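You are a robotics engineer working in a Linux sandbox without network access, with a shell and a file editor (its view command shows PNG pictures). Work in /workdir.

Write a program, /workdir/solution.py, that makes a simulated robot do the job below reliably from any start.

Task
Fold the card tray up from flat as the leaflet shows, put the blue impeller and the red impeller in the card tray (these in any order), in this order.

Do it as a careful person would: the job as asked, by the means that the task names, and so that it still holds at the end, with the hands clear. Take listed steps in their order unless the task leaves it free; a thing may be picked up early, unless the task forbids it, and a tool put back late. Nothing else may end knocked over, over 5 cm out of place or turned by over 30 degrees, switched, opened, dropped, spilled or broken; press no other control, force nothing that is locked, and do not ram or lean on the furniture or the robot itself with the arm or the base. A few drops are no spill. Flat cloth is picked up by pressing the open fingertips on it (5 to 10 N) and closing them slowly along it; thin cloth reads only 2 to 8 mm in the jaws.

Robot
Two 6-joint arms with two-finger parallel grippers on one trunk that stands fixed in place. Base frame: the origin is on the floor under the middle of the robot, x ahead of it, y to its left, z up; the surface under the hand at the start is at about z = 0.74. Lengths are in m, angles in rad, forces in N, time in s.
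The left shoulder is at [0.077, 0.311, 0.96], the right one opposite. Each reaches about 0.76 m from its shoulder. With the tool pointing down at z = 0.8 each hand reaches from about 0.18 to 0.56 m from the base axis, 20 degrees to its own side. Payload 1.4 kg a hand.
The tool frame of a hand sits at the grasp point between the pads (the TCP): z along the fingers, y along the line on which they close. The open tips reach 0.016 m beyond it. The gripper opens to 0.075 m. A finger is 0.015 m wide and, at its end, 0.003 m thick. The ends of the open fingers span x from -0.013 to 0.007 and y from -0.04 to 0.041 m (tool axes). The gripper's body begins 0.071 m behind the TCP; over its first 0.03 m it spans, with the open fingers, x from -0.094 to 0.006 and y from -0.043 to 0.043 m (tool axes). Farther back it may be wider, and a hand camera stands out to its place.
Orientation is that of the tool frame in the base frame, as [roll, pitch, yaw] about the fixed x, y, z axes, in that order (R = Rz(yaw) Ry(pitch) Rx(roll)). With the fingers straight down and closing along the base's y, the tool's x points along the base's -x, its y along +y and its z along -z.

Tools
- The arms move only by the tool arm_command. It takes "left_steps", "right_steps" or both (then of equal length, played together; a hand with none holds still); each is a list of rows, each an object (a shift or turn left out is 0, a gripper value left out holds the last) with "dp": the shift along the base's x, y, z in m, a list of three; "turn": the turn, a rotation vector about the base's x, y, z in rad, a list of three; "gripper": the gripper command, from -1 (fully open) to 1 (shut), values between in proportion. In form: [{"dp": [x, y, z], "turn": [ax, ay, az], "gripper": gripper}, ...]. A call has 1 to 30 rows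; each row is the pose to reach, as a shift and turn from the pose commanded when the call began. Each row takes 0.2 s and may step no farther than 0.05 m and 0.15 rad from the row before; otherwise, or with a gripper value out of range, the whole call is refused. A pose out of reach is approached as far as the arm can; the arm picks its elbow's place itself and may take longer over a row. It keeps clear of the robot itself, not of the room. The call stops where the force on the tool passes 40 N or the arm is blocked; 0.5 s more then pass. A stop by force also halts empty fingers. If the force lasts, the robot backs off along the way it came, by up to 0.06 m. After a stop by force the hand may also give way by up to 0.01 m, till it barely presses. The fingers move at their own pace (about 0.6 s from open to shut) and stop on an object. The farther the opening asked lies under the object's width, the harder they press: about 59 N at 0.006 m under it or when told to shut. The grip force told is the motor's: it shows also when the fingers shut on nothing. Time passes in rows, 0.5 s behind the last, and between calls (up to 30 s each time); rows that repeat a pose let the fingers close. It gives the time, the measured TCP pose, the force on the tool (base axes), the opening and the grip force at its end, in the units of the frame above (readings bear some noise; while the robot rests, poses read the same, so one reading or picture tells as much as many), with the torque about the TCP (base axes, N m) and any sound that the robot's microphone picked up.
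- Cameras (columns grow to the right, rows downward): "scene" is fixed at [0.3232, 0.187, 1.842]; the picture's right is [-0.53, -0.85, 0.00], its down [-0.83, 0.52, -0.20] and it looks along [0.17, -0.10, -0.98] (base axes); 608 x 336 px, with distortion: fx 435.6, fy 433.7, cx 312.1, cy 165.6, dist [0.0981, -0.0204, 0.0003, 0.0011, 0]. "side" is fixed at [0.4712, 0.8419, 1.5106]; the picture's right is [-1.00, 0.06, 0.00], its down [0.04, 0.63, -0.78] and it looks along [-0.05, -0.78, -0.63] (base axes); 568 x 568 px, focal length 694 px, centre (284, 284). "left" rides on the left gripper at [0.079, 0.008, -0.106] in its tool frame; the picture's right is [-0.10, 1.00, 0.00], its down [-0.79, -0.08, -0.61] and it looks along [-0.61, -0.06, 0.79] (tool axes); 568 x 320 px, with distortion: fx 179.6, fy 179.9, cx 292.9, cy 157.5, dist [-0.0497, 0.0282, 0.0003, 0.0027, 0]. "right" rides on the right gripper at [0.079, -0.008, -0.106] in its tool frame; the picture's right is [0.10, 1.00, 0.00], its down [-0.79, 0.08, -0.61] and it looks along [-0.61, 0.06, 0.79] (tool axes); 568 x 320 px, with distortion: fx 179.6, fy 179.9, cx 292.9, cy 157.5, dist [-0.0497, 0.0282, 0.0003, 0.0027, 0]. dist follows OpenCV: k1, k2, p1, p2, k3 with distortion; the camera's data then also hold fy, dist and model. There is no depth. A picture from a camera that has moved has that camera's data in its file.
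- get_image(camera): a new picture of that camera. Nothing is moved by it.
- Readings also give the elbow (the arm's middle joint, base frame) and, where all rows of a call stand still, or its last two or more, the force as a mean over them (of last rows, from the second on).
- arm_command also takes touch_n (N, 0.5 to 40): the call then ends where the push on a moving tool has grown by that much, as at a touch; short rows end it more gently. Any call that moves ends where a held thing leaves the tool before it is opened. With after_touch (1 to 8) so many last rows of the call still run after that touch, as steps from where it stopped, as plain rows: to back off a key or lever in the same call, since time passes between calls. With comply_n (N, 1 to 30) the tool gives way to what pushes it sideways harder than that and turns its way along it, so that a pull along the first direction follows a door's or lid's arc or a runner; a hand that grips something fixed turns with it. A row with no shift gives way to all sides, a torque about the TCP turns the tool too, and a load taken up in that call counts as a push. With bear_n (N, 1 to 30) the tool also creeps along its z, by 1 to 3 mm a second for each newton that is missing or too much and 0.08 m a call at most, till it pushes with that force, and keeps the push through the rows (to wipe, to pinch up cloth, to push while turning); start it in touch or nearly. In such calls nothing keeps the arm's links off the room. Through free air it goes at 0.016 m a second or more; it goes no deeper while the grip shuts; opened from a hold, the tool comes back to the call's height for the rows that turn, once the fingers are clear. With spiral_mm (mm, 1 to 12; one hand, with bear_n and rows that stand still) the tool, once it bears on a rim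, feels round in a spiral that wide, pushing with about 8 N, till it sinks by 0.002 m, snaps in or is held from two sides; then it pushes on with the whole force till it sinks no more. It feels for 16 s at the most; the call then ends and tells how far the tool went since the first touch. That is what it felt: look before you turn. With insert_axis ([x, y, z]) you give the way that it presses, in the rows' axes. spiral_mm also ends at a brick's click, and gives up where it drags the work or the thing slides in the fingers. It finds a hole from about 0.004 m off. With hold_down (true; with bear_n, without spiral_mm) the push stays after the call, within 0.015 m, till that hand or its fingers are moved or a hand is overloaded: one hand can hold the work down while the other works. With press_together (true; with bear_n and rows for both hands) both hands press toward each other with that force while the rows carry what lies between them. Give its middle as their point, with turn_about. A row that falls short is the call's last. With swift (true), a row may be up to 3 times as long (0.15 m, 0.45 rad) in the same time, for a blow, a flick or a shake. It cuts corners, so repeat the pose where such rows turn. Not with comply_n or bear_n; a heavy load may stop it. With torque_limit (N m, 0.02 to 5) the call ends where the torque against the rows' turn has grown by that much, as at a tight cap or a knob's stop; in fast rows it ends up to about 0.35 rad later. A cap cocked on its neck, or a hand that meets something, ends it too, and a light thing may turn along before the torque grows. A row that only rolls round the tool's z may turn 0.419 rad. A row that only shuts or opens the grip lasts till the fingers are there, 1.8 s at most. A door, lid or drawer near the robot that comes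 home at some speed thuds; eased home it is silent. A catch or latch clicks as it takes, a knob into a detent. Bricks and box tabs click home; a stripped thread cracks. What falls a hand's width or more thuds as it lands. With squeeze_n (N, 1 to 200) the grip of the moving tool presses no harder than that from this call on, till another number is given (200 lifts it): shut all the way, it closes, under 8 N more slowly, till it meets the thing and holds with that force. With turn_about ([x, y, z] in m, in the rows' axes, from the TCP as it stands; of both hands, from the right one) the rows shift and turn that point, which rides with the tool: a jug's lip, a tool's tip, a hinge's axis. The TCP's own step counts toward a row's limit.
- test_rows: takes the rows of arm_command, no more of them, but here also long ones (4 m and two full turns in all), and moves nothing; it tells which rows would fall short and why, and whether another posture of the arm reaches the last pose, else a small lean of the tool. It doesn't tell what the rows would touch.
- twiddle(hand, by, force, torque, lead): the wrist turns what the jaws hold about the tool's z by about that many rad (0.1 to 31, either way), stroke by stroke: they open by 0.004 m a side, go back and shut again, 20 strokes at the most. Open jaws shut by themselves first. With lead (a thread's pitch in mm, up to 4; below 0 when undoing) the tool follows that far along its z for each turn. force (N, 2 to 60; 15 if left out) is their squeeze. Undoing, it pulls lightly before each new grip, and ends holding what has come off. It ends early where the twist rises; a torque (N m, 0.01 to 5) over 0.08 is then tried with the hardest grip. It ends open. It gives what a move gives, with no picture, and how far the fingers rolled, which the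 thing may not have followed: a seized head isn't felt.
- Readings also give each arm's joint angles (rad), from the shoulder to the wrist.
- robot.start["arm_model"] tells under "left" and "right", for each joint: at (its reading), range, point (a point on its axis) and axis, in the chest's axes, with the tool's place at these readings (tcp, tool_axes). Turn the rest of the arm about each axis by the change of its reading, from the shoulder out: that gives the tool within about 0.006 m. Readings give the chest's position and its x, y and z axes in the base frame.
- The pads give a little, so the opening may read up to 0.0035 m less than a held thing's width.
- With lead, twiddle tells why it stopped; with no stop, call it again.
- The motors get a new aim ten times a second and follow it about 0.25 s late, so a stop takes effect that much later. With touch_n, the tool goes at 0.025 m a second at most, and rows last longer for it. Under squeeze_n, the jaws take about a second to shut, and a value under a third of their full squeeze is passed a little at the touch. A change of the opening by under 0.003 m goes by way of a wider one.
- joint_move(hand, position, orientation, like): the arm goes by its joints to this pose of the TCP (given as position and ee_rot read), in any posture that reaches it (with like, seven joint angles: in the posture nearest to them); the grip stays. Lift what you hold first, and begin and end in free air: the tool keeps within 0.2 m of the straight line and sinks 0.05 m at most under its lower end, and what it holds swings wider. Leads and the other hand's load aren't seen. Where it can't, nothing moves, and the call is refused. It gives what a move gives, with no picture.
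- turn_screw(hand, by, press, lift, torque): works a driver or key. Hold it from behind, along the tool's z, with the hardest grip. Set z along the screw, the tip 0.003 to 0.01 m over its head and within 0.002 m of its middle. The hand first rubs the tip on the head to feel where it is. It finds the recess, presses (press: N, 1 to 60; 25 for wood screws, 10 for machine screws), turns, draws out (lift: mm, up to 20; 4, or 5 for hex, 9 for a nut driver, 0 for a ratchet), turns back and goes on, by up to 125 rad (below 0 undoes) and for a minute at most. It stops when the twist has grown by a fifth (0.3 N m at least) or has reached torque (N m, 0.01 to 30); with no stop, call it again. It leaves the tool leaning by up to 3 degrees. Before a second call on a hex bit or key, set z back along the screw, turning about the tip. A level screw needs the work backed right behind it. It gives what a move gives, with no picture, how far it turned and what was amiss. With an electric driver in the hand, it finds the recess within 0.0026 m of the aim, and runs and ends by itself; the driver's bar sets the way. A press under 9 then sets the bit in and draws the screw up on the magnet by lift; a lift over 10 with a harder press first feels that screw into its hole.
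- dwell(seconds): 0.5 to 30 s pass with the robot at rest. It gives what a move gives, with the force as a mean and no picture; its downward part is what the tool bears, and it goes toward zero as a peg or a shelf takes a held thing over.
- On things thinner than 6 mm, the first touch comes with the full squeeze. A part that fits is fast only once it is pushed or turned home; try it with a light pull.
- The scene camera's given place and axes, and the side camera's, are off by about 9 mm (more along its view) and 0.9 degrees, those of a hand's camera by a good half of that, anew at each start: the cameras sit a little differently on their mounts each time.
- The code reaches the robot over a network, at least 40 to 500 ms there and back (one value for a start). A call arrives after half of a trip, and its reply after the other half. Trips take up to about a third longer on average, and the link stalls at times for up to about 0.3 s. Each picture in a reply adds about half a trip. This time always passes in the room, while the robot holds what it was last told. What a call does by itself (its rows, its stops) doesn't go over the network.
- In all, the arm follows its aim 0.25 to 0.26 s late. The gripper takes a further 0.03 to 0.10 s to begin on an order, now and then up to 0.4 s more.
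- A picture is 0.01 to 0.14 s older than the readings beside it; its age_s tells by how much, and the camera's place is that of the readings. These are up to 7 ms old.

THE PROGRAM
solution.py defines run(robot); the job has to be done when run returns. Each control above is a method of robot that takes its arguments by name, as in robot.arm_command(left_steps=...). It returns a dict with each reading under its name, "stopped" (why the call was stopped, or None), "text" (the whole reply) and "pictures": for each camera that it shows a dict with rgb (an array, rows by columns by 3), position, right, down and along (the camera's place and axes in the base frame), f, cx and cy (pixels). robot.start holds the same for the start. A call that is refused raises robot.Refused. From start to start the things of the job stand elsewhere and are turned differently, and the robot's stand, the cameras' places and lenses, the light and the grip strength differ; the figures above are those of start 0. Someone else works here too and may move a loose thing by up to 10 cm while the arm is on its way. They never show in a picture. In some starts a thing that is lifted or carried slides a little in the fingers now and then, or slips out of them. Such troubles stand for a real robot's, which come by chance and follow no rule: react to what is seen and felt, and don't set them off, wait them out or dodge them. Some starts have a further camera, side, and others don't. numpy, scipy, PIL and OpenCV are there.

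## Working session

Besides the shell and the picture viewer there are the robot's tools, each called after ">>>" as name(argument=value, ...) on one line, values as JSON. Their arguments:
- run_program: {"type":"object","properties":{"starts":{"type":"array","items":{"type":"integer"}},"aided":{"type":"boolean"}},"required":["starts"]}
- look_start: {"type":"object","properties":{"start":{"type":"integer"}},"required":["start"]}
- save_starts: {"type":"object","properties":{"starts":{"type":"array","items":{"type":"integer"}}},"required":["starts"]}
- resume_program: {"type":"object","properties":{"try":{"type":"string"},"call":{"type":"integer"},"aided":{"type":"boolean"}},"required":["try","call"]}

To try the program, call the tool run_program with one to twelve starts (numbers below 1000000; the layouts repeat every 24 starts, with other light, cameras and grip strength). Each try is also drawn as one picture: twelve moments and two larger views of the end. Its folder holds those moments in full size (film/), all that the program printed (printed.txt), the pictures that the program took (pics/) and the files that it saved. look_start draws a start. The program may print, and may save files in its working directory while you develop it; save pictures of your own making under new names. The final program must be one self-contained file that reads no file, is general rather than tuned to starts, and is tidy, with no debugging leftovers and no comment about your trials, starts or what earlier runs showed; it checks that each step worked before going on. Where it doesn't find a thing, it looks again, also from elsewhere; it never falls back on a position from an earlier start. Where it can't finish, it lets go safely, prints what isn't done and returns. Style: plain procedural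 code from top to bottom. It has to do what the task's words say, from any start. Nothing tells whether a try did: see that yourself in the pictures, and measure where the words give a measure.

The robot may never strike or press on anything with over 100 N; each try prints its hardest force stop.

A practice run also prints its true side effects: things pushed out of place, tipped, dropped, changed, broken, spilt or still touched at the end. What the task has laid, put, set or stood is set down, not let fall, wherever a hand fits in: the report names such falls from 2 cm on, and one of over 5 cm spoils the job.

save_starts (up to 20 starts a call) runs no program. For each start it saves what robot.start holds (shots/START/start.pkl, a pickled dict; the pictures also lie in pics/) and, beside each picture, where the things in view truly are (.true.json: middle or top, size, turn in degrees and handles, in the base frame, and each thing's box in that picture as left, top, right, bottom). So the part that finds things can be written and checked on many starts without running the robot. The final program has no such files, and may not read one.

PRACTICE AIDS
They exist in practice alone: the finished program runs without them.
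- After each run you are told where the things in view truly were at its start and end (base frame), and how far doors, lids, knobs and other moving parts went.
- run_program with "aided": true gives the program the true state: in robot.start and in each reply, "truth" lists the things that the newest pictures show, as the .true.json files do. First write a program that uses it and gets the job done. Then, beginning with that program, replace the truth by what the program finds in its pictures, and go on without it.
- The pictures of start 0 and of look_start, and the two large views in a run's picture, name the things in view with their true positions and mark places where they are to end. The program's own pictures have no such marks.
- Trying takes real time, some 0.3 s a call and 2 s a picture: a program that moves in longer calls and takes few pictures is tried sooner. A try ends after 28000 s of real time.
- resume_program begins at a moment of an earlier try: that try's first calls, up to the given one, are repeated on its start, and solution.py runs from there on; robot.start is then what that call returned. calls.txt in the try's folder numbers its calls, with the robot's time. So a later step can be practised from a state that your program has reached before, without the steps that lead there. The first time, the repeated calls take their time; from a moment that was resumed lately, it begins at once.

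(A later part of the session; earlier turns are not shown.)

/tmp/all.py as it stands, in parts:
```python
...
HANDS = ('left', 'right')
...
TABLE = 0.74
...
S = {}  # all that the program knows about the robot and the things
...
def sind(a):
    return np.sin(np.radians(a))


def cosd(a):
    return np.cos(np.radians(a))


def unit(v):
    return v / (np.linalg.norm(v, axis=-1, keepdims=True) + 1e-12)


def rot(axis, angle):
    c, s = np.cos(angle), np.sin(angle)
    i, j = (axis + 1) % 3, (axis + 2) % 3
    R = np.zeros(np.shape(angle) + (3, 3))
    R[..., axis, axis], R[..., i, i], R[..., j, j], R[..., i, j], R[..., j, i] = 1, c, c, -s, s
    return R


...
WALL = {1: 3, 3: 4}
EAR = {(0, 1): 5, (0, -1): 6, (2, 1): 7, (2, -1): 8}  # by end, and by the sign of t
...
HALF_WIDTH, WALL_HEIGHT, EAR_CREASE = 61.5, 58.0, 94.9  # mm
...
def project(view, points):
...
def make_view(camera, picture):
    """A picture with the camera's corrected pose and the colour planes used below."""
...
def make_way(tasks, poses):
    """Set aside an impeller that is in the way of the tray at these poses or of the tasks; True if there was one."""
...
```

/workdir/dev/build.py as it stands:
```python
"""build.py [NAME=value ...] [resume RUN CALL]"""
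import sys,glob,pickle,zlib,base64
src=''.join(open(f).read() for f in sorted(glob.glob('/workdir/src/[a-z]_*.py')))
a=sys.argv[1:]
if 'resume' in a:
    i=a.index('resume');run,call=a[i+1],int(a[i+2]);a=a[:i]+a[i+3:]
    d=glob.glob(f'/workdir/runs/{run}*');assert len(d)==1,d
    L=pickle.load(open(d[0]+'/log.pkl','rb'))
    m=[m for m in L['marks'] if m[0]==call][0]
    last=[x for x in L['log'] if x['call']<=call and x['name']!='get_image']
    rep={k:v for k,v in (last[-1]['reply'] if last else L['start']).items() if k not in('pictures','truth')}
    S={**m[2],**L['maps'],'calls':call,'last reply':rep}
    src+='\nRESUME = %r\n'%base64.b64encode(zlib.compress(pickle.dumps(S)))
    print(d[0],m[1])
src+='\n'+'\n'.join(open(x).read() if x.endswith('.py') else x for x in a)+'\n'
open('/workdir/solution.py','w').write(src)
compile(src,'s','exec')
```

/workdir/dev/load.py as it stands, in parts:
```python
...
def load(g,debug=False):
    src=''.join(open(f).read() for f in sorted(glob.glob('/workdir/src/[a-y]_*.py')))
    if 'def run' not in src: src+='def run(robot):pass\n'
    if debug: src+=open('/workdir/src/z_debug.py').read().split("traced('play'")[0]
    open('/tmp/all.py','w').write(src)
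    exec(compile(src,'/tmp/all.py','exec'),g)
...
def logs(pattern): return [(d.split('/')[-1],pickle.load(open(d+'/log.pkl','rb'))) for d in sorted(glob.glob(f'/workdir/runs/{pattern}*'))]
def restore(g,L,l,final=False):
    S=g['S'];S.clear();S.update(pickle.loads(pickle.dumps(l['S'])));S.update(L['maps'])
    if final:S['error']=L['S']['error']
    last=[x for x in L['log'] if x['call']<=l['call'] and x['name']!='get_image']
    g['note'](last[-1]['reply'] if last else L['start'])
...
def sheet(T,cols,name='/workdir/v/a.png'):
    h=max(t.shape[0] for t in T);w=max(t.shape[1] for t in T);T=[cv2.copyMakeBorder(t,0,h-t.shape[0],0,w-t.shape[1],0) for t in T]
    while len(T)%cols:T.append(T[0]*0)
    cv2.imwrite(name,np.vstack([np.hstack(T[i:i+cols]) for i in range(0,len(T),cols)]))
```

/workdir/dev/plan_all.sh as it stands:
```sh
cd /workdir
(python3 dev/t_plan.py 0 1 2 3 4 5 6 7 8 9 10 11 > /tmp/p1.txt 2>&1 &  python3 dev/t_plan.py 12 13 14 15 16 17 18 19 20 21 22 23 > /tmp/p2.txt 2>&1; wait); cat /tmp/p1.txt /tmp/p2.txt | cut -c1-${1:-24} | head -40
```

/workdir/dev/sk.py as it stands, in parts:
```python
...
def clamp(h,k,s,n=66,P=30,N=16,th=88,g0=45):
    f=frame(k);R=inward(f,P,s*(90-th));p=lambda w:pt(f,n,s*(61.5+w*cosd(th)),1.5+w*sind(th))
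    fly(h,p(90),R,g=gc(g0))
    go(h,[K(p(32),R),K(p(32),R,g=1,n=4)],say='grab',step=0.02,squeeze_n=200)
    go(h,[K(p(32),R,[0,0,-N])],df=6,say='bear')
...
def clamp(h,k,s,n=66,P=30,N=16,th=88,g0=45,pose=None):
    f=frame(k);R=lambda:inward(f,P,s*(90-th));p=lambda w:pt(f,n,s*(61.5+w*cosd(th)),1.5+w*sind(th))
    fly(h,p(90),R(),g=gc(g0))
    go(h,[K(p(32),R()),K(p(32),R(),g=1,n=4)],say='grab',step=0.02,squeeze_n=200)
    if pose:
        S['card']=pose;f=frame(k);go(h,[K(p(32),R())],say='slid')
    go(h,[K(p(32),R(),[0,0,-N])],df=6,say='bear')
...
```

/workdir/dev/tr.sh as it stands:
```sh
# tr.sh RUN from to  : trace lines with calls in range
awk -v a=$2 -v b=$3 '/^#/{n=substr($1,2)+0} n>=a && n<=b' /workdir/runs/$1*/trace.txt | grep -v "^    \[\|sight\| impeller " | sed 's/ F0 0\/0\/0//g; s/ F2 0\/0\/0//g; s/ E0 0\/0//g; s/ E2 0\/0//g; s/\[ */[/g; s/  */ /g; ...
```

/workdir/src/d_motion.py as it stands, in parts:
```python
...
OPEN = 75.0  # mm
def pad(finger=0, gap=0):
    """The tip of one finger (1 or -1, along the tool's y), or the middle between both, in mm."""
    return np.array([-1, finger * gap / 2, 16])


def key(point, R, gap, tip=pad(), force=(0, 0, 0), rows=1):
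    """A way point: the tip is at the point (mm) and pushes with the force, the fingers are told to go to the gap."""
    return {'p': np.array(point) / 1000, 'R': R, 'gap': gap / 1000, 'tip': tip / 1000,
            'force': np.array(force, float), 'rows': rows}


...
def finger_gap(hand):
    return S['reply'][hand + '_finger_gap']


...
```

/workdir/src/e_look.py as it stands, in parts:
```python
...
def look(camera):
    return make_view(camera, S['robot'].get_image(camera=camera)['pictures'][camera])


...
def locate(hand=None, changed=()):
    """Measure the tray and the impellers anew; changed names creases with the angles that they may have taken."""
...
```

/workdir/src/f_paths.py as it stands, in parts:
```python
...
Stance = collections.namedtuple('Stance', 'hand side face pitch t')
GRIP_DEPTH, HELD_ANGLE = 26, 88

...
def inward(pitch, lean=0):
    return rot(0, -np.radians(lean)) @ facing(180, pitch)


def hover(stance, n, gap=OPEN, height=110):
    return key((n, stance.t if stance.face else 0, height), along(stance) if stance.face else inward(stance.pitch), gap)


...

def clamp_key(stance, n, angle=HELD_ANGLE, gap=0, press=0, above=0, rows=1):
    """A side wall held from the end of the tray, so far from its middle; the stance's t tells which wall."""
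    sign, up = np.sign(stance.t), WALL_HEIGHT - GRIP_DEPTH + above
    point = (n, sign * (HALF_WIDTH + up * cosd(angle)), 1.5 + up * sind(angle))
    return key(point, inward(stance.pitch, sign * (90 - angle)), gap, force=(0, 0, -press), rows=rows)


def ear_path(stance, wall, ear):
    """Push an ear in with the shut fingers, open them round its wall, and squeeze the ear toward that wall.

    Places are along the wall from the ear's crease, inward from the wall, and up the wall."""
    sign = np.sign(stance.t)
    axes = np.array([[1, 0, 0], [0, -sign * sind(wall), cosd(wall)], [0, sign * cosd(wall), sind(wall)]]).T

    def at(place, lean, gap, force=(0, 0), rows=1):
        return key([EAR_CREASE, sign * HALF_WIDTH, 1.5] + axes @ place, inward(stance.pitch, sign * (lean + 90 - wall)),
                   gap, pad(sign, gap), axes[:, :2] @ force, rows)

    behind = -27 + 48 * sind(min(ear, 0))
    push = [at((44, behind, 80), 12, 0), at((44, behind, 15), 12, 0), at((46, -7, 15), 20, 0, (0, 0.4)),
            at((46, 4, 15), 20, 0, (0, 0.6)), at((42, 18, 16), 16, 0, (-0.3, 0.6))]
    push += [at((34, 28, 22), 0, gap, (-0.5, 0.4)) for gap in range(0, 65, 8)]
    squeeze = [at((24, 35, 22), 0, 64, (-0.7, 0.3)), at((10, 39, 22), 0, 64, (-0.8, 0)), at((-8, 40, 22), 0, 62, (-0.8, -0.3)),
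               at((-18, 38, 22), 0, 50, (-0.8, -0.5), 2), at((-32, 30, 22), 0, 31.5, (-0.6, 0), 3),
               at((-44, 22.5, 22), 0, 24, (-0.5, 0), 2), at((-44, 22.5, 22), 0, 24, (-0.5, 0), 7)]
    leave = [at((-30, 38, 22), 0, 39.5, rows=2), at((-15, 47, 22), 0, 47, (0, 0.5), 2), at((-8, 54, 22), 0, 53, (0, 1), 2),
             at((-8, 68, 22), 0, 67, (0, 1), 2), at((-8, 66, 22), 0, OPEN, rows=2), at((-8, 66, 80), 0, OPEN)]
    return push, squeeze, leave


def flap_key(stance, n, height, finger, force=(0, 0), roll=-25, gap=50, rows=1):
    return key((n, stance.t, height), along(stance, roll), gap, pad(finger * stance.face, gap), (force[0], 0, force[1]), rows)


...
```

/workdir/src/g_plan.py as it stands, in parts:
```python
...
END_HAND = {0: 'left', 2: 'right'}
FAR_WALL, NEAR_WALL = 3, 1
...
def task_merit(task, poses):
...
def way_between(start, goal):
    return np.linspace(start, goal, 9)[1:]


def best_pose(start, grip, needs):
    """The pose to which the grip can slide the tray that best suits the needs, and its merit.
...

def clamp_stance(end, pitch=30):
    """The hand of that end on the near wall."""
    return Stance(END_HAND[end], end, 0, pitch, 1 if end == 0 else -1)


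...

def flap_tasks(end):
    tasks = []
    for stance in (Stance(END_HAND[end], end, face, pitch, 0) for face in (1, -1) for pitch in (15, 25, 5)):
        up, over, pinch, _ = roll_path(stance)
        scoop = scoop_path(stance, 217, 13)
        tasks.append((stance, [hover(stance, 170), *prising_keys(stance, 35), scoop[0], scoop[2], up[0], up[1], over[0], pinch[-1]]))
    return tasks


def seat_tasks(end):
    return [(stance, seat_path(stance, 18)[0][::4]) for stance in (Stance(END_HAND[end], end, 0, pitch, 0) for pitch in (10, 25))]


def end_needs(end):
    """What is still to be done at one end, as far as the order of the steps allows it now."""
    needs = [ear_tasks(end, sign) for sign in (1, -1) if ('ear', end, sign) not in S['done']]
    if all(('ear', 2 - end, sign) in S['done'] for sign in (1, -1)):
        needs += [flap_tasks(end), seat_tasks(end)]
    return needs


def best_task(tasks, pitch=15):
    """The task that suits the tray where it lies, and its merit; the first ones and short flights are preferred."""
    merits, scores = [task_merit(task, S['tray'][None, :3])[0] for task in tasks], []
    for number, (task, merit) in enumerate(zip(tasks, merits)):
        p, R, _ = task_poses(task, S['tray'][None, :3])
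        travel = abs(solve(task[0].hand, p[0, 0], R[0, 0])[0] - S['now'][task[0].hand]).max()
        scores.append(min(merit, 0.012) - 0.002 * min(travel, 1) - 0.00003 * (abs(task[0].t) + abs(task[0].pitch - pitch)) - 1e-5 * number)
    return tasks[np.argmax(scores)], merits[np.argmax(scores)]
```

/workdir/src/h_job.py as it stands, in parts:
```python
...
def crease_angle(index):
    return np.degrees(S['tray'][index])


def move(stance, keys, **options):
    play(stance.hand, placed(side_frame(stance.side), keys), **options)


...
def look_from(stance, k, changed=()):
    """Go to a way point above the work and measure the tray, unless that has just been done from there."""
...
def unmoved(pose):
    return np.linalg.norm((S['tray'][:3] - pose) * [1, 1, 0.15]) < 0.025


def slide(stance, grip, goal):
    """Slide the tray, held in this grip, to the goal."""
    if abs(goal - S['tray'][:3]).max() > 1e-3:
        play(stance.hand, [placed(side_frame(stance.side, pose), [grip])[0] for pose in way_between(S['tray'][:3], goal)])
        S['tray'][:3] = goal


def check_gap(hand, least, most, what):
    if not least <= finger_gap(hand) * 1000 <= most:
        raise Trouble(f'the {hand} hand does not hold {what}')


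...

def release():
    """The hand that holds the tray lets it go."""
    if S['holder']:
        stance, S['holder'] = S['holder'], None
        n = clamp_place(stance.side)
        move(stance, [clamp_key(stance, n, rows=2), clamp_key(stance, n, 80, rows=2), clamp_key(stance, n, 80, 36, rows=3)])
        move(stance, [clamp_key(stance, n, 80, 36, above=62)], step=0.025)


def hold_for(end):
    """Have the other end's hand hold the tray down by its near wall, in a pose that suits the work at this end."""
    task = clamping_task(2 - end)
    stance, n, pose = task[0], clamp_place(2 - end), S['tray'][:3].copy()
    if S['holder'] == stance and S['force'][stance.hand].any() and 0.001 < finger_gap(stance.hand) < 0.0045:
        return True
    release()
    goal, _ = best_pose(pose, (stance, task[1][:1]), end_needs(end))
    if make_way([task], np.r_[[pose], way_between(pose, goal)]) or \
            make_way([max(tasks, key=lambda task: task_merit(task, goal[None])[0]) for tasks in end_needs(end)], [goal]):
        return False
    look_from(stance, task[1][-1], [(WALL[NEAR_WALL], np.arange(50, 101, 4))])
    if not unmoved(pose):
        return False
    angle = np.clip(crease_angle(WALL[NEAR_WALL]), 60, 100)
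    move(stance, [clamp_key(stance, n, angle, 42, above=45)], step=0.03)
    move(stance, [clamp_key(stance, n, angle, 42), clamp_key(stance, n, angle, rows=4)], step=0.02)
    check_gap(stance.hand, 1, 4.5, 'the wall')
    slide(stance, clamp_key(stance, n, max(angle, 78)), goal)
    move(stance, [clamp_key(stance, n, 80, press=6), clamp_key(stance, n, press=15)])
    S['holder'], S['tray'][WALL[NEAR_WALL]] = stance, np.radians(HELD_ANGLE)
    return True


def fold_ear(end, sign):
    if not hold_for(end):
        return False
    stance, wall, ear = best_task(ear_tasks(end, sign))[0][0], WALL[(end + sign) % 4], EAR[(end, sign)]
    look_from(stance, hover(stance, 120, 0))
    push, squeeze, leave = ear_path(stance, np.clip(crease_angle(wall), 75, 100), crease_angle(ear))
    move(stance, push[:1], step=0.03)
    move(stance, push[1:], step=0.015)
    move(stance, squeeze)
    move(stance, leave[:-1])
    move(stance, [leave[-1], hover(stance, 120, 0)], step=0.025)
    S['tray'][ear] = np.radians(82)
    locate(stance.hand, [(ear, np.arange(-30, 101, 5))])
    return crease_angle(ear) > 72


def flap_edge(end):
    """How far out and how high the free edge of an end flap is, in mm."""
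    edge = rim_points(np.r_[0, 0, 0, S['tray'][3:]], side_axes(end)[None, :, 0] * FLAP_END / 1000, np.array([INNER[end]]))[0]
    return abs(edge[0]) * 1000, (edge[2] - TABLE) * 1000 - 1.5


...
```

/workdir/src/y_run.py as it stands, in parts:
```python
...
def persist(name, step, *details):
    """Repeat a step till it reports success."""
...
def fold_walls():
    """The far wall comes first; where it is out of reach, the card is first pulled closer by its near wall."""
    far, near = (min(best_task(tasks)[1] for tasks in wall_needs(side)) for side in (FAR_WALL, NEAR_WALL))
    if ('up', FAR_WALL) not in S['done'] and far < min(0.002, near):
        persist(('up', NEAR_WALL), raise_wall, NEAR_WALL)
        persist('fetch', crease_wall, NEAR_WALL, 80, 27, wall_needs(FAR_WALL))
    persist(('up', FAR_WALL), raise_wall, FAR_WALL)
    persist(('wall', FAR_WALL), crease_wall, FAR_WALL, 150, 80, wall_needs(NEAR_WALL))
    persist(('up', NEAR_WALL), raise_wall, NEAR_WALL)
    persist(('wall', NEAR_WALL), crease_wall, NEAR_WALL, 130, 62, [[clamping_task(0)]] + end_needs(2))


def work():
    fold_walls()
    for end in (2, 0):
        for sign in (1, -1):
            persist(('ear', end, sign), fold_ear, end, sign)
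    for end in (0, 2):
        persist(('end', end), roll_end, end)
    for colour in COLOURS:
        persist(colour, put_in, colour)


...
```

```bash
cd /workdir; bash dev/tr.sh 041_start3 160 200 150 | grep -v fly; cat > dev/pics.py <<'E'
"""pics.py RUN first last [camera] [scale] [cols]: crop of pictures around the tray"""
from load import *
load(globals())
run,a,b=sys.argv[1],int(sys.argv[2]),int(sys.argv[3]);cams=sys.argv[4].split(',');k=float(sys.argv[5]);cols=int(sys.argv[6])
focus=[float(x) for x in sys.argv[7].split(',')] if len(sys.argv)>7 else None
L=logs(run)[0][1];T=[]
for l in L['log']:
    if l['name']=='get_image' and a<=l['call']<=b and l['kw']['camera'] in cams:
        restore(globals(),L,l);c=l['kw']['camera'];v=make_view(c,l['reply']['pictures'][c]);im=v['rgb'][...,::-1]
        if c not in HANDS:
            n,t,r=focus or (0,0,240)
            u=project(v,np.r_[S['tray'][:2],TABLE+0.03]+rot(2,S['tray'][2])@[n/1000,t/1000,0]);w=r/1000*v['f'][0]/np.linalg.norm(v['p']-np.r_[S['tray'][:2],TABLE])
            im=cv2.getRectSubPix(np.ascontiguousarray(im),(int(2*w),int(1.5*w)),tuple(map(float,u)))
        im=cv2.resize(im,None,fx=k,fy=k,interpolation=cv2.INTER_CUBIC);cv2.putText(im,str(l['call']),(3,14),0,0.5,(0,0,255),1);T.append(im)
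sheet(T,cols);print(len(T),T[0].shape)
E
python3 dev/pics.py 041_start3 164 190 right 0.62 3
```

```text
#162 t271 LOOK @465,-25,56.5 W 88/84 E0 0/-11 E2 -11/0 | true @479,-36,54.7 W 88/84 E0 0/-11 E2 -11/0
#163 t274 r [-139 -106 77] err [-1 1 -1] F [0 0 1] gap 0.0/41 @479,-36,54.7 W 88/84 E0 0/-11 E2 -11/0
#164 t275 r [-139 -99 13] err [-1 -1 -2] F [0 0 0] gap 0.0/41 @479,-36,54.7 W 88/84 E0 0/-11 E2 -11/0
#167 t277 r [-141 -70 16] err [-2 2 -1] F [1 0 -1] gap 0.0/41 @479,-36,54.7 W 88/84 E0 0/-11 E2 -6/0
#170 t278 r [-141 -59 17] err [-2 2 -7] F [0 0 0] gap 0.0/41 @479,-36,54.7 W 88/84 E0 0/-11 E2 6/0
#173 t280 r [-137 -45 19] err [-1 -3 -3] F [1 1 -1] gap 0.0/40 @479,-36,54.9 W 89/85 E0 0/-11 E2 19/0
#176 t281 r [-129 -36 26] err [-7 -9 0] F [2 1 -1] gap 0.0/40 @478,-36,54.5 W 93/96 E0 0/-11 E2 21/0 F0 1/0/0
#179 t283 r [-129 -36 26] err [-8 -7 0] F [1 2 1] gap 8.0/0 @477,-36,53.7 W 92/98 E0 0/-11 E2 18/0 F0 2/0/0
#182 t285 r [-129 -36 26] err [-8 -5 -2] F [2 1 -1] gap 31.8/0 @475,-36,53.1 W 91/97 E0 0/-11 E2 18/0 F0 2/0/0
#185 t287 r [-129 -36 26] err [-5 -7 -1] F [2 2 -2] gap 63.7/0 @475,-35,52.8 W 90/98 E0 0/-11 E2 14/0 F0 1/0/0
#191 t300 end; wall 106 s, cpu 2 s 20:42:48
8 (198, 352, 3)
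```

View /workdir/v/a.png

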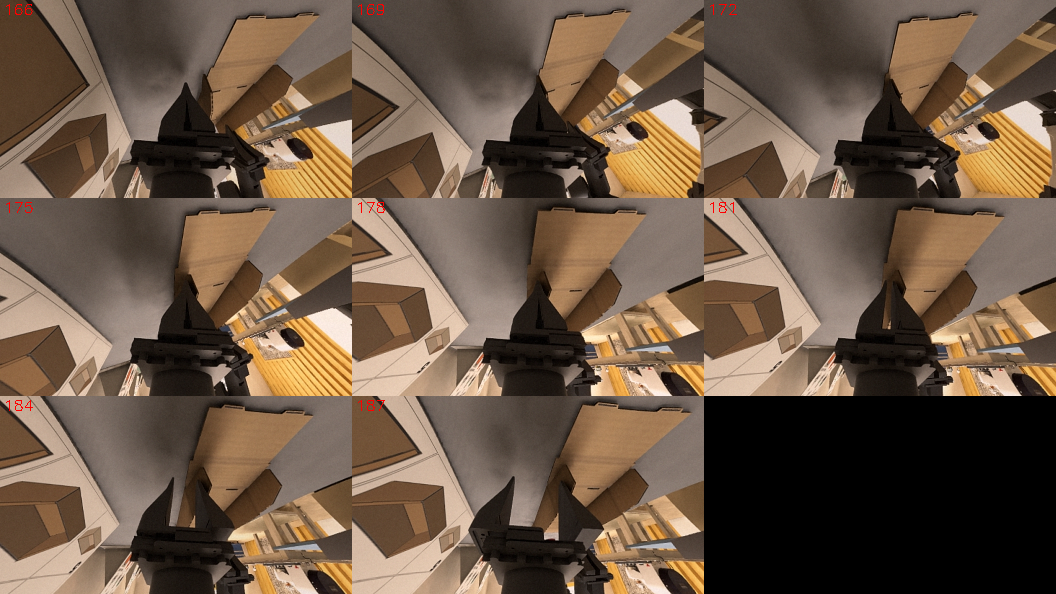

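```bash
cd /workdir && python3 - <<'E'
def sub(f,a,b,count=1):
    s=open(f).read(); assert a in s,(f,a[:50]); open(f,'w').write(s.replace(a,b,count))
def between(f,a,b,new):
    s=open(f).read(); i=s.index(a); j=s.index(b,i); open(f,'w').write(s[:i]+new+s[j:])
sub('src/f_paths.py',"GRIP_DEPTH, HELD_ANGLE = 26, 88","GRIP_DEPTH = 26\nEAR_ANGLE, END_ANGLE = 83, 88  # how upright a wall is held while its ear, or an end, is folded")
sub('src/f_paths.py',"def clamp_key(stance, n, angle=HELD_ANGLE,","def clamp_key(stance, n, angle=END_ANGLE,")
between('src/f_paths.py','def ear_path','def flap_key','''def ear_path(stance, wall, ear):
    """The inner finger swings an ear in while the fingers open round its wall; they then squeeze it toward that wall.

    Places are those of the inner finger: along the wall from the ear's crease, and inward from the wall."""
    sign = np.sign(stance.t)
    axes = np.array([[1, 0, 0], [0, -sign * sind(wall), cosd(wall)], [0, sign * cosd(wall), sind(wall)]]).T

    def at(x, y, gap, force=(0, 0), rows=1, height=22):
        return key([EAR_CREASE, sign * HALF_WIDTH, 1.5] + axes @ [x, y, height], inward(stance.pitch, sign * (90 - wall)),
                   gap, pad(sign, gap), axes[:, :2] @ force, rows)

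    behind = -25 + 58 * sind(min(ear, 0))
    push = [at(37, behind, 0, height=80), at(37, behind, 0), at(37, -20, 0)]
    for x, y in ((37, -12), (37, -4), (36, 4), (35, 11), (33, 18), (30, 24), (25, 30), (18, 35), (9, 38), (0, 39)):
        push.append(at(x, y, y + 24, 0.9 * unit(np.array([-y - 8, x - 8]))))
    squeeze = [at(-9, 40, 63, (-0.8, -0.3)), at(-18, 38, 50, (-0.8, -0.5), 2), at(-32, 30, 31.5, (-0.6, 0), 3),
               at(-44, 22.5, 24, (-0.5, 0), 2), at(-44, 22.5, 24, (-0.5, 0), 7)]
    leave = [at(-30, 38, 39.5, rows=2), at(-15, 47, 47, (0, 0.5), 2), at(-8, 54, 53, (0, 1), 2),
             at(-8, 68, 67, (0, 1), 2), at(-8, 66, OPEN, rows=2), at(-8, 66, OPEN, height=80)]
    return push, squeeze, leave


''')
between('src/g_plan.py','def clamp_stance','def flap_tasks','''def clamp_stance(end, wall):
    """The hand of that end on one of the side walls."""
    return Stance(END_HAND[end], end, 0, 30, 1 if wall == end + 1 else -1)


def clamp_place(end):
    return 56 if ('end', end) in S['done'] else 66


def clamping_task(end, wall):
    stance, n = clamp_stance(end, wall), clamp_place(end)
    return stance, [clamp_key(stance, n, press=16), clamp_key(stance, n, 70, 45), clamp_key(stance, n, 70, 45, above=55),
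                    clamp_key(stance, n, 85, OPEN, above=72)]


def ear_tasks(end, wall):
    tasks = []
    for stance in (clamp_stance(end, wall)._replace(pitch=pitch) for pitch in (28, 18)):
        push, squeeze, leave = ear_path(stance, EAR_ANGLE, -20 if wall == FAR_WALL else 0)
        tasks.append((stance, [hover(stance, 120), push[0], push[1], push[8], push[-1], squeeze[-1], leave[-2], leave[-1]]))
    return tasks


''')
between('src/g_plan.py','def end_needs','def best_task','''def held_needs(end, wall):
    """What is still to be done at one end while that wall is held from the other, and the hold that follows."""
    needs = [] if ('ear', end, wall) in S['done'] else [ear_tasks(end, wall)]
    if wall == FAR_WALL:
        return needs + [[clamping_task(2 - end, NEAR_WALL)]]
    if end == 2 and needs:
        return needs + [[clamping_task(2, FAR_WALL)]]
    return needs + [flap_tasks(end), seat_tasks(end)] + ([[clamping_task(0, NEAR_WALL)]] if end == 0 else [])


''')
between('src/h_job.py','def release','def flap_edge','''def release():
    """The hand that holds the tray lets it go."""
    if S['holder']:
        stance, S['holder'] = S['holder'], None
        n, wall = clamp_place(stance.side), WALL[(stance.side + stance.t) % 4]
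        angle = np.clip(S['rest'] + 4, 78, END_ANGLE)
        move(stance, [clamp_key(stance, n, angle, rows=4), clamp_key(stance, n, angle, 36, rows=3)])
        move(stance, [clamp_key(stance, n, angle, 36, above=62)], step=0.025)
        S['tray'][wall] = np.radians(S['rest'])


def hold_for(end, wall, angle):
    """Have the other end's hand hold the tray down by a wall, at that angle and in a pose that suits the work at this end."""
    task, needs = clamping_task(2 - end, wall), held_needs(end, wall)
    stance, n = task[0], clamp_place(2 - end)
    if not (S['holder'] == stance and S['force'][stance.hand].any() and 0.001 < finger_gap(stance.hand) < 0.0045):
        release()
        pose = S['tray'][:3].copy()
        goal, _ = best_pose(pose, (stance, task[1][:1]), needs)
        if make_way([task], np.r_[[pose], way_between(pose, goal)]) or \\
                make_way([max(tasks, key=lambda task: task_merit(task, goal[None])[0]) for tasks in needs], [goal]):
            return False
        look_from(stance, task[1][-1], [(WALL[wall], np.arange(50, 101, 4))])
        if not unmoved(pose):
            return False
        S['rest'] = np.clip(crease_angle(WALL[wall]), 60, 100)
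        move(stance, [clamp_key(stance, n, S['rest'], 42, above=45)], step=0.03)
        move(stance, [clamp_key(stance, n, S['rest'], 42), clamp_key(stance, n, S['rest'], rows=4)], step=0.02)
        check_gap(stance.hand, 1, 4.5, 'the wall')
        slide(stance, clamp_key(stance, n, max(S['rest'], 78)), goal)
        move(stance, [clamp_key(stance, n, 80, press=6)])
        S['holder'] = stance
    move(stance, [clamp_key(stance, n, angle, press=15)])
    S['tray'][WALL[wall]] = np.radians(angle)
    return True


def fold_ear(end, wall):
    if not hold_for(end, wall, EAR_ANGLE):
        return False
    stance = best_task(ear_tasks(end, wall), 28)[0][0]
    ear = EAR[end, stance.t]
    look_from(stance, hover(stance, 120, 0))
    push, squeeze, leave = ear_path(stance, np.clip(crease_angle(WALL[wall]), 75, 95), crease_angle(ear))
    move(stance, push[:1], step=0.03)
    move(stance, push[1:], step=0.015)
    move(stance, squeeze)
    move(stance, leave[:-1])
    move(stance, [leave[-1], hover(stance, 120, 0)], step=0.025)
    S['tray'][ear] = np.radians(82)
    locate(stance.hand, [(ear, np.arange(-30, 101, 5))])
    return crease_angle(ear) > 72


''')
sub('src/h_job.py',"    if not hold_for(end):\n        return False\n    stance = best_task(flap","    if not hold_for(end, NEAR_WALL, END_ANGLE):\n        return False\n    stance = best_task(flap")
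sub('src/y_run.py',"[[clamping_task(0)]] + end_needs(2))","[[clamping_task(0, FAR_WALL)]] + held_needs(2, FAR_WALL))")
sub('src/y_run.py',"""        for sign in (1, -1):
            persist(('ear', end, sign), fold_ear, end, sign)""","""        for wall in (FAR_WALL, NEAR_WALL):
            persist(('ear', end, wall), fold_ear, end, wall)""")
E
bash dev/plan_all.sh 600 | sed 's/ cpu.* \([lr]0:[^ ]* .*[lr]0:[^ ]* .*[lr]0:[^ ]* .*[lr]0:[^ ]* .*[lr]0:\)/ \1/' | cut -c1-170
```

```text
0 t 436 l0:380,-20,97/18 l0:380,-20,83/17 r0:380,-20,90/17 r0:395,-20,83/17 l0:395,-20,83/20
1 t 477 l0:380,-20,97/18 l0:380,-20,83/17 r0:380,-20,90/17 r0:380,-20,90/20 l0:380,-20,90/20 ASIDE blue [ 0.79 -0.29]>[ 0.54 -0.3 ]
2 t 422 l0:380,0,83/17 l0:380,0,83/20 r0:380,0,90/17 r0:395,-20,83/17 l0:395,-20,83/20
3 t 402 l0:380,-20,97/18 l0:380,-20,83/17 r0:380,-20,90/17 r0:380,-40,83/17 l0:380,-40,83/20
4 t 433 l0:380,-20,97/18 l0:380,-20,83/17 r0:380,-20,90/17 r0:380,-20,90/20 l0:380,0,83/17
5 t 399 l0:380,-20,97/18 l0:380,-20,83/17 r0:380,-20,90/17 r0:395,-20,83/17 l0:395,-20,83/20
6 t 428 l0:380,-20,97/18 l0:380,-20,83/17 r0:380,-20,90/17 r0:380,-20,90/20 l0:380,-20,90/20
7 t 422 l0:395,0,90/17 l0:380,0,83/17 r0:380,0,90/17 r0:395,-20,83/17 l0:395,-20,83/20 ASIDE red [0.73 0.29]>[0.54 0.24]
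8 t 403 l0:380,-20,90/17 l0:380,-20,83/17 r0:380,-20,90/17 r0:395,-20,83/17 l0:395,-20,83/20
fold_ear: the left hand cannot reach there
fold_ear: the left hand cannot reach there
fold_ear: the left hand cannot reach there
fold_ear: the left hand cannot reach there
fold_ear: the left hand cannot reach there
Not done: fold_ear did not work
9 t 178 l0:380,-60,69/16 l0:380,-60,69/20 l0:380,-60,69/20 l0:380,-60,69/20 l0:380,-60,69/20
10 t 429 l0:380,-20,97/18 l0:380,-20,83/17 r0:380,-20,90/17 r0:380,-20,90/20 l0:380,-20,90/20
11 t 406 l0:380,0,90/17 l0:380,0,83/17 r0:380,0,90/17 r0:395,0,76/17 l0:410,39,69/16
12 t 424 l0:380,-20,97/18 l0:380,-20,83/17 r0:380,-20,90/17 r0:380,-20,90/20 l0:380,-20,90/20
13 t 408 l0:380,0,69/16 l0:395,0,76/17 r0:395,0,90/17 r0:410,-20,83/17 l0:410,-20,83/18
14 t 423 l0:380,0,90/17 l0:380,0,83/17 r0:380,0,90/17 r0:395,-20,83/17 l0:395,-20,83/20 ASIDE red [0.74 0.32]>[0.54 0.24]
15 t 431 l0:380,-20,97/18 l0:380,-20,83/17 r0:380,-20,90/17 r0:380,-20,90/20 l0:380,-20,90/20
16 t 438 l0:380,-20,97/18 l0:380,-20,83/17 r0:380,-20,90/17 r0:380,-20,90/20 l0:380,-20,90/20 ASIDE blue [ 0.73 -0.32]>[ 0.54 -0.32]
17 t 406 l0:380,0,90/17 l0:380,0,83/17 r0:380,0,90/17 r0:395,-20,83/17 l0:395,-20,83/20
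18 t 424 l0:395,0,90/17 l0:380,0,83/17 r0:380,0,90/17 r0:395,-20,83/17 l0:395,-20,83/20
19 t 402 l0:365,-40,83/17 l0:380,-40,83/17 r0:380,-40,90/17 r0:380,-40,90/19 l0:380,-40,90/20
20 t 402 l0:380,-20,97/18 l0:380,-20,83/17 r0:380,-20,90/17 r0:395,-20,83/17 l0:395,-20,83/20
21 t 406 l0:380,0,90/17 l0:380,0,83/17 r0:380,0,90/17 r0:395,-20,83/17 l0:395,-20,83/20
22 t 401 l0:380,-80,90/17 l0:380,-80,83/17 r0:380,-80,90/17 r0:380,-80,76/17 l0:380,-80,76/20
23 t 435 l0:365,-20,83/17 l0:380,-20,83/17 r0:380,-20,90/17 r0:395,-20,83/17 l0:395,-20,83/20 ASIDE red [0.68 0.33]>[0.54 0.24]
```

```bash
cd /workdir && python3 - <<'E'
def between(f,a,b,new):
    s=open(f).read(); i=s.index(a); j=s.index(b,i); open(f,'w').write(s[:i]+new+s[j:])
between('src/h_job.py','def hold_for','def fold_ear','''def clamp(end, wall, needs):
    """Grip a wall from one end of the tray, and slide the tray to a pose that suits the needs."""
    release()
    task, n, pose = clamping_task(end, wall), clamp_place(end), S['tray'][:3].copy()
    stance = task[0]
    goal, _ = best_pose(pose, (stance, task[1][:1]), needs)
    if make_way([task], np.r_[[pose], way_between(pose, goal)]) or \\
            make_way([max(tasks, key=lambda task: task_merit(task, goal[None])[0]) for tasks in needs], [goal]):
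        return False
    look_from(stance, task[1][-1], [(WALL[wall], np.arange(50, 101, 4))])
    if not unmoved(pose):
        return False
    S['rest'] = np.clip(crease_angle(WALL[wall]), 60, 100)
    move(stance, [clamp_key(stance, n, S['rest'], 42, above=45)], step=0.03)
    move(stance, [clamp_key(stance, n, S['rest'], 42), clamp_key(stance, n, S['rest'], rows=4)], step=0.02)
    check_gap(stance.hand, 1, 4.5, 'the wall')
    S['holder'] = stance
    slide(stance, clamp_key(stance, n, max(S['rest'], 78)), goal)
    return True


def hold_for(end, wall, angle):
    """Have the other end's hand hold the tray down by a wall, at that angle and in a pose that suits the work at this end."""
    task, pose = clamping_task(2 - end, wall), S['tray'][None, :3]
    stance, n = task[0], clamp_place(2 - end)
    if not (S['holder'] == stance and 0.001 < finger_gap(stance.hand) < 0.0045):
        if task_merit(task, pose)[0] < -0.004:
            grips = itertools.product((0, 2), (NEAR_WALL, FAR_WALL))
            clamp(*max(grips, key=lambda grip: task_merit(clamping_task(*grip), pose)[0]), [[task]])
            return False
        if not clamp(2 - end, wall, held_needs(end, wall)):
            return False
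        move(stance, [clamp_key(stance, n, 80, press=6)])
    move(stance, [clamp_key(stance, n, angle, press=15)])
    S['tray'][WALL[wall]] = np.radians(angle)
    return True


''')
E
python3 dev/t_plan.py 9 | cut -c1-600; python3 dev/build.py
```

```text
fold_ear: the left hand cannot reach there
fold_ear: the left hand cannot reach there
fold_ear: the left hand cannot reach there
fold_ear: the left hand cannot reach there
fold_ear: the left hand cannot reach there
Not done: fold_ear did not work
9 t 306 cpu 7 5 low3:-8 ASIDE red [0.48 0.1 ]>[0.54 0.18] l-1:470,-20,27/16 r-1:488,-78,38/20 l1:410,-20,34/15 r-1:470,-60,27/17 r1:470,-60,27/20 r1:470,-60,27/20 l-1:425,79,20/-26 r-1:470,-60,27/20 r-1:320,-80,83/-19 ASIDE blue [ 0.36 -0.31]>[ 0.42 -0.42] l-1:425,79,20/-26 r-1:470,-60,27/20 r-1:320,-80,83/-19 l0:380,-60,69/16 l0:395,-40,111/15 l0:380,-60,69/15 l0:395,-40,111/15 l0:380,-60,69/15 l0:395,-40,111/15 l0:380,-60,69/15 l0:395,-40,111/15 l0:380,-60,69/15
```

>>> run_program(starts=[5,16,10], aided=true)

```text
start 5: the program ran to its end; ended at 581 s after 379 calls; force stops 0; side effects: none; picture: runs/042_start5/film.png
truly, at the start (base frame, m): card tray middle [0.419, -0.032, 0.741], turned 30.0 degrees; blue impeller middle [0.515, -0.348, 0.763], turned -65.0 degrees; card tray inside top [0.417, -0.029, 0.743], turned 30.0 degrees; red impeller middle [0.659, 0.3, 0.763], turned -107.0 degrees; card tray left front ear middle [0.357, -0.17, 0.741], turned to 0.0 degrees (shut 90.0, open 0.0); card tray left inner wall middle [0.253, -0.127, 0.741], turned to 0.0 degrees (shut 90.0, open 0.0); card tray left wall top middle [0.28, -0.111, 0.741], turned to 0.0 degrees (shut 90.0, open 0.0)
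truly, at the end (base frame, m): card tray middle [0.385, -0.061, 0.741], turned 86.0 degrees; blue impeller middle [0.515, -0.348, 0.763], turned -65.0 degrees; card tray inside top [0.381, -0.061, 0.743], turned 86.0 degrees; red impeller middle [0.659, 0.3, 0.763], turned -107.0 degrees; card tray left inner wall middle [0.373, -0.252, 0.742], turned to 0.1 degrees (shut 90.0, open 0.0); card tray left wall top middle [0.375, -0.22, 0.742], turned to 0.1 degrees (shut 90.0, open 0.0); card tray left back ear middle [0.335, -0.159, 0.775], turned to 76.5 degrees (shut 90.0, open 0.0); card tray left outer wall middle [0.377, -0.188, 0.742], turned to 0.4 degrees (shut 90.0, open 0.0); card tray left front ear middle [0.415, -0.161, 0.771], turned to 84.8 degrees (shut 90.0, open 0.0)
truly, parts that move: card tray left front ear turns from 90 (shut) to 0 (open) degrees: 0 at the start, -24.9 to 159 on the way, 84.8 at the end; card tray left inner wall turns from 90 (shut) to 0 (open) degrees: 0 at the start, -0.1 to 0.1 on the way, 0.1 at the end; card tray left wall top turns from 90 (shut) to 0 (open) degrees: 0 at the start, -0.1 to 0.1 on the way, 0.1 at the end; card tray back wall turns from 90 (shut) to 0 (open) degrees: 0 at the start, 0 to 129.4 on the way, 74.4 at the end; card tray left back ear turns from 90 (shut) to 0 (open) degrees: 0 at the start, 0 to 159 on the way, 76.5 at the end; card tray left outer wall turns from 90 (shut) to 0 (open) degrees: 0 at the start, 0 to 0.8 on the way, 0.4 at the end; card tray right back ear turns from 90 (shut) to 0 (open) degrees: 0 at the start, 0 to 158.7 on the way, 86.2 at the end; card tray right outer wall turns from 90 (shut) to 0 (open) degrees: 0 at the start, -0.1 to 90.5 on the way, 37.6 at the end
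Not done: roll_end did not work
t 581 8 {('up', 3): 2, ('up', 1): 3, ('end', 0): 13}

start 16: the program ran to its end; ended at 797 s after 541 calls; force stops 2, the hardest at 40 N; side effects: none; picture: runs/042_start16/film.png
truly, at the start (base frame, m): card tray middle [0.452, 0.013, 0.741], turned 90.0 degrees; blue impeller middle [0.731, -0.324, 0.763], turned 85.0 degrees; card tray inside top [0.448, 0.013, 0.743], turned 90.0 degrees; red impeller middle [0.301, 0.288, 0.763], turned 134.0 degrees; card tray right back ear middle [0.362, 0.135, 0.741], turned to 0.0 degrees (shut 90.0, open 0.0); card tray right wall top middle [0.451, 0.173, 0.741], turned to 0.0 degrees (shut 90.0, open 0.0); card tray right outer wall middle [0.451, 0.141, 0.741], turned to 0.0 degrees (shut 90.0, open 0.0); card tray right inner wall middle [0.45, 0.205, 0.741], turned to 0.0 degrees (shut 90.0, open 0.0); card tray back wall middle [0.361, 0.013, 0.741], turned to 0.0 degrees (shut 90.0, open 0.0); card tray right front ear middle [0.54, 0.136, 0.741], turned to 0.0 degrees (shut 90.0, open 0.0); new disc middle [0.46, 0.39, 0.748], turned -82.0 degrees; card tray left back ear middle [0.363, -0.11, 0.741], turned to 0.0 degrees (shut 90.0, open 0.0); card tray front wall middle [0.542, 0.014, 0.741], turned to 0.0 degrees (shut 90.0, open 0.0); card tray left outer wall middle [0.453, -0.114, 0.741], turned to 0.0 degrees (shut 90.0, open 0.0); card tray left wall top middle [0.453, -0.147, 0.741], turned to 0.0 degrees (shut 90.0, open 0.0); card tray left inner wall middle [0.453, -0.178, 0.741], turned to 0.0 degrees (shut 90.0, open 0.0)
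truly, at the end (base frame, m): card tray middle [0.379, -0.014, 0.741], turned 93.0 degrees; blue impeller middle [0.731, -0.324, 0.763], turned 85.0 degrees; card tray inside top [0.375, -0.015, 0.743], turned 93.0 degrees; red impeller middle [0.301, 0.288, 0.763], turned 134.0 degrees; new disc middle [0.46, 0.39, 0.748], turned -82.0 degrees; scrap tray middle [0.465, 0.56, 0.752], turned -90.0 degrees; card tray left inner wall middle [0.387, -0.158, 0.79], turned to 35.9 degrees (shut 90.0, open 0.0); card tray left wall top middle [0.388, -0.169, 0.761], turned to 62.7 degrees (shut 90.0, open 0.0); card tray left back ear middle [0.349, -0.113, 0.771], turned to 85.1 degrees (shut 90.0, open 0.0); card tray left outer wall middle [0.386, -0.14, 0.75], turned to 16.0 degrees (shut 90.0, open 0.0)
truly, parts that move: card tray right back ear turns from 90 (shut) to 0 (open) degrees: 0 at the start, 0 to 159.5 on the way, 89.5 at the end; card tray right wall top turns from 90 (shut) to 0 (open) degrees: 0 at the start, 0 to 80.5 on the way, 80.5 at the end; card tray right outer wall turns from 90 (shut) to 0 (open) degrees: 0 at the start, 0 to 90.1 on the way, 89.6 at the end; card tray right inner wall turns from 90 (shut) to 0 (open) degrees: 0 at the start, 0 to 106.4 on the way, 98.6 at the end; card tray back wall turns from 90 (shut) to 0 (open) degrees: 0 at the start, 0 to 129.4 on the way, 87 at the end; card tray right front ear turns from 90 (shut) to 0 (open) degrees: 0 at the start, -36 to 157.6 on the way, 89.5 at the end; card tray left back ear turns from 90 (shut) to 0 (open) degrees: 0 at the start, 0 to 157.7 on the way, 85.1 at the end; card tray front wall turns from 90 (shut) to 0 (open) degrees: 0 at the start, 0 to 150.7 on the way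, 88.3 at the end
raise_wall: stopped in row 5 (left hand): the force on the tool passed its limit at 40 N (the readings are from after the stop); the commanded pose is now the measured one
raise_wall: stopped in row 12 (left hand): the arm was blocked; the commanded pose is now the measured one
roll_end: stopped in row 4 (right hand): the force on the tool passed its limit at 40 N (the readings are from after the stop); the commanded pose is now the measured one
Not done: roll_end did not work
t 797 10 {('up', 1): 5, ('up', 3): 3, ('end', 2): 13}

start 10: the program ran to its end; ended at 809 s after 481 calls; force stops 2, the hardest at 40 N; side effects: none; picture: runs/042_start10/film.png
truly, at the start (base frame, m): card tray middle [0.389, 0.047, 0.741], turned 87.0 degrees; blue impeller middle [0.616, -0.308, 0.763], turned 81.0 degrees; card tray inside top [0.385, 0.047, 0.743], turned 87.0 degrees; red impeller middle [0.279, 0.24, 0.763], turned -37.0 degrees; card tray right back ear middle [0.306, 0.174, 0.741], turned to 0.0 degrees (shut 90.0, open 0.0); card tray back wall middle [0.298, 0.052, 0.741], turned to 0.0 degrees (shut 90.0, open 0.0); card tray right outer wall middle [0.395, 0.175, 0.741], turned to 0.0 degrees (shut 90.0, open 0.0); card tray right wall top middle [0.397, 0.207, 0.741], turned to 0.0 degrees (shut 90.0, open 0.0); card tray right inner wall middle [0.398, 0.239, 0.741], turned to 0.0 degrees (shut 90.0, open 0.0); card tray right front ear middle [0.484, 0.165, 0.741], turned to 0.0 degrees (shut 90.0, open 0.0); card tray left back ear middle [0.294, -0.071, 0.741], turned to 0.0 degrees (shut 90.0, open 0.0); card tray front wall middle [0.479, 0.043, 0.741], turned to 0.0 degrees (shut 90.0, open 0.0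); card tray left outer wall middle [0.383, -0.08, 0.741], turned to 0.0 degrees (shut 90.0, open 0.0); card tray left wall top middle [0.381, -0.112, 0.741], turned to 0.0 degrees (shut 90.0, open 0.0); card tray left front ear middle [0.472, -0.079, 0.741], turned to 0.0 degrees (shut 90.0, open 0.0); card tray left inner wall middle [0.38, -0.144, 0.741], turned to 0.0 degrees (shut 90.0, open 0.0)
truly, at the end (base frame, m): card tray middle [0.365, -0.042, 0.741], turned 97.0 degrees; blue impeller middle [0.616, -0.308, 0.763], turned 81.0 degrees; card tray inside top [0.361, -0.042, 0.743], turned 97.0 degrees; red impeller middle [0.275, 0.241, 0.763], turned -40.0 degrees; new disc middle [0.41, 0.44, 0.748], turned -82.0 degrees; scrap tray middle [0.415, 0.61, 0.752], turned -90.0 degrees; card tray left inner wall middle [0.389, -0.232, 0.742], turned to 0.1 degrees (shut 90.0, open 0.0); card tray left wall top middle [0.385, -0.2, 0.742], turned to 0.2 degrees (shut 90.0, open 0.0); card tray left back ear middle [0.334, -0.148, 0.776], turned to 76.7 degrees (shut 90.0, open 0.0); card tray left outer wall middle [0.381, -0.168, 0.742], turned to 0.2 degrees (shut 90.0, open 0.0); card tray left front ear middle [0.413, -0.134, 0.771], turned to 84.9 degrees (shut 90.0, open 0.0)
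truly, parts that move: card tray right back ear turns from 90 (shut) to 0 (open) degrees: 0 at the start, 0 to 158 on the way, 84.6 at the end; card tray back wall turns from 90 (shut) to 0 (open) degrees: 0 at the start, 0 to 128.7 on the way, 73.7 at the end; card tray right outer wall turns from 90 (shut) to 0 (open) degrees: 0 at the start, -0.1 to 92.1 on the way, 23.4 at the end; card tray right wall top turns from 90 (shut) to 0 (open) degrees: 0 at the start, -8.3 to 54.5 on the way, 24.4 at the end; card tray right inner wall turns from 90 (shut) to 0 (open) degrees: 0 at the start, -0.1 to 124.2 on the way, 71.9 at the end; card tray right front ear turns from 90 (shut) to 0 (open) degrees: 0 at the start, -29.2 to 157.1 on the way, 84.9 at the end; card tray left back ear turns from 90 (shut) to 0 (open) degrees: 0 at the start, 0 to 162.2 on the way, 76.7 at the end; card tray front wall turns from 90 (shut) to 0 (open) degrees: 0 at the start, 0 to 149 on the way, 85.8 at the end
crease_wall: the left hand does not hold the wall
raise_wall: stopped in row 12 (right hand): the arm was blocked (hand on something outside); the commanded pose is now the measured one
raise_wall: stopped in row 12 (right hand): the arm was blocked (hand on something outside); the commanded pose is now the measured one
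raise_wall: stopped in row 12 (right hand): the arm was blocked (hand on something outside); the commanded pose is now the measured one
crease_wall: stopped in row 5 (right hand): the force on the tool passed its limit at 40 N (the readings are from after the stop); the commanded pose is now the measured one
roll_end: stopped in row 5 (left hand): the force on the tool passed its limit at 40 N (the readings are from after the stop); the commanded pose is now the measured one
Not done: roll_end did not work
t 809 9 {('up', 1): 3, 'fetch': 2, ('up', 3): 4, ('wall', 3): 2, ('end', 0): 13}
```

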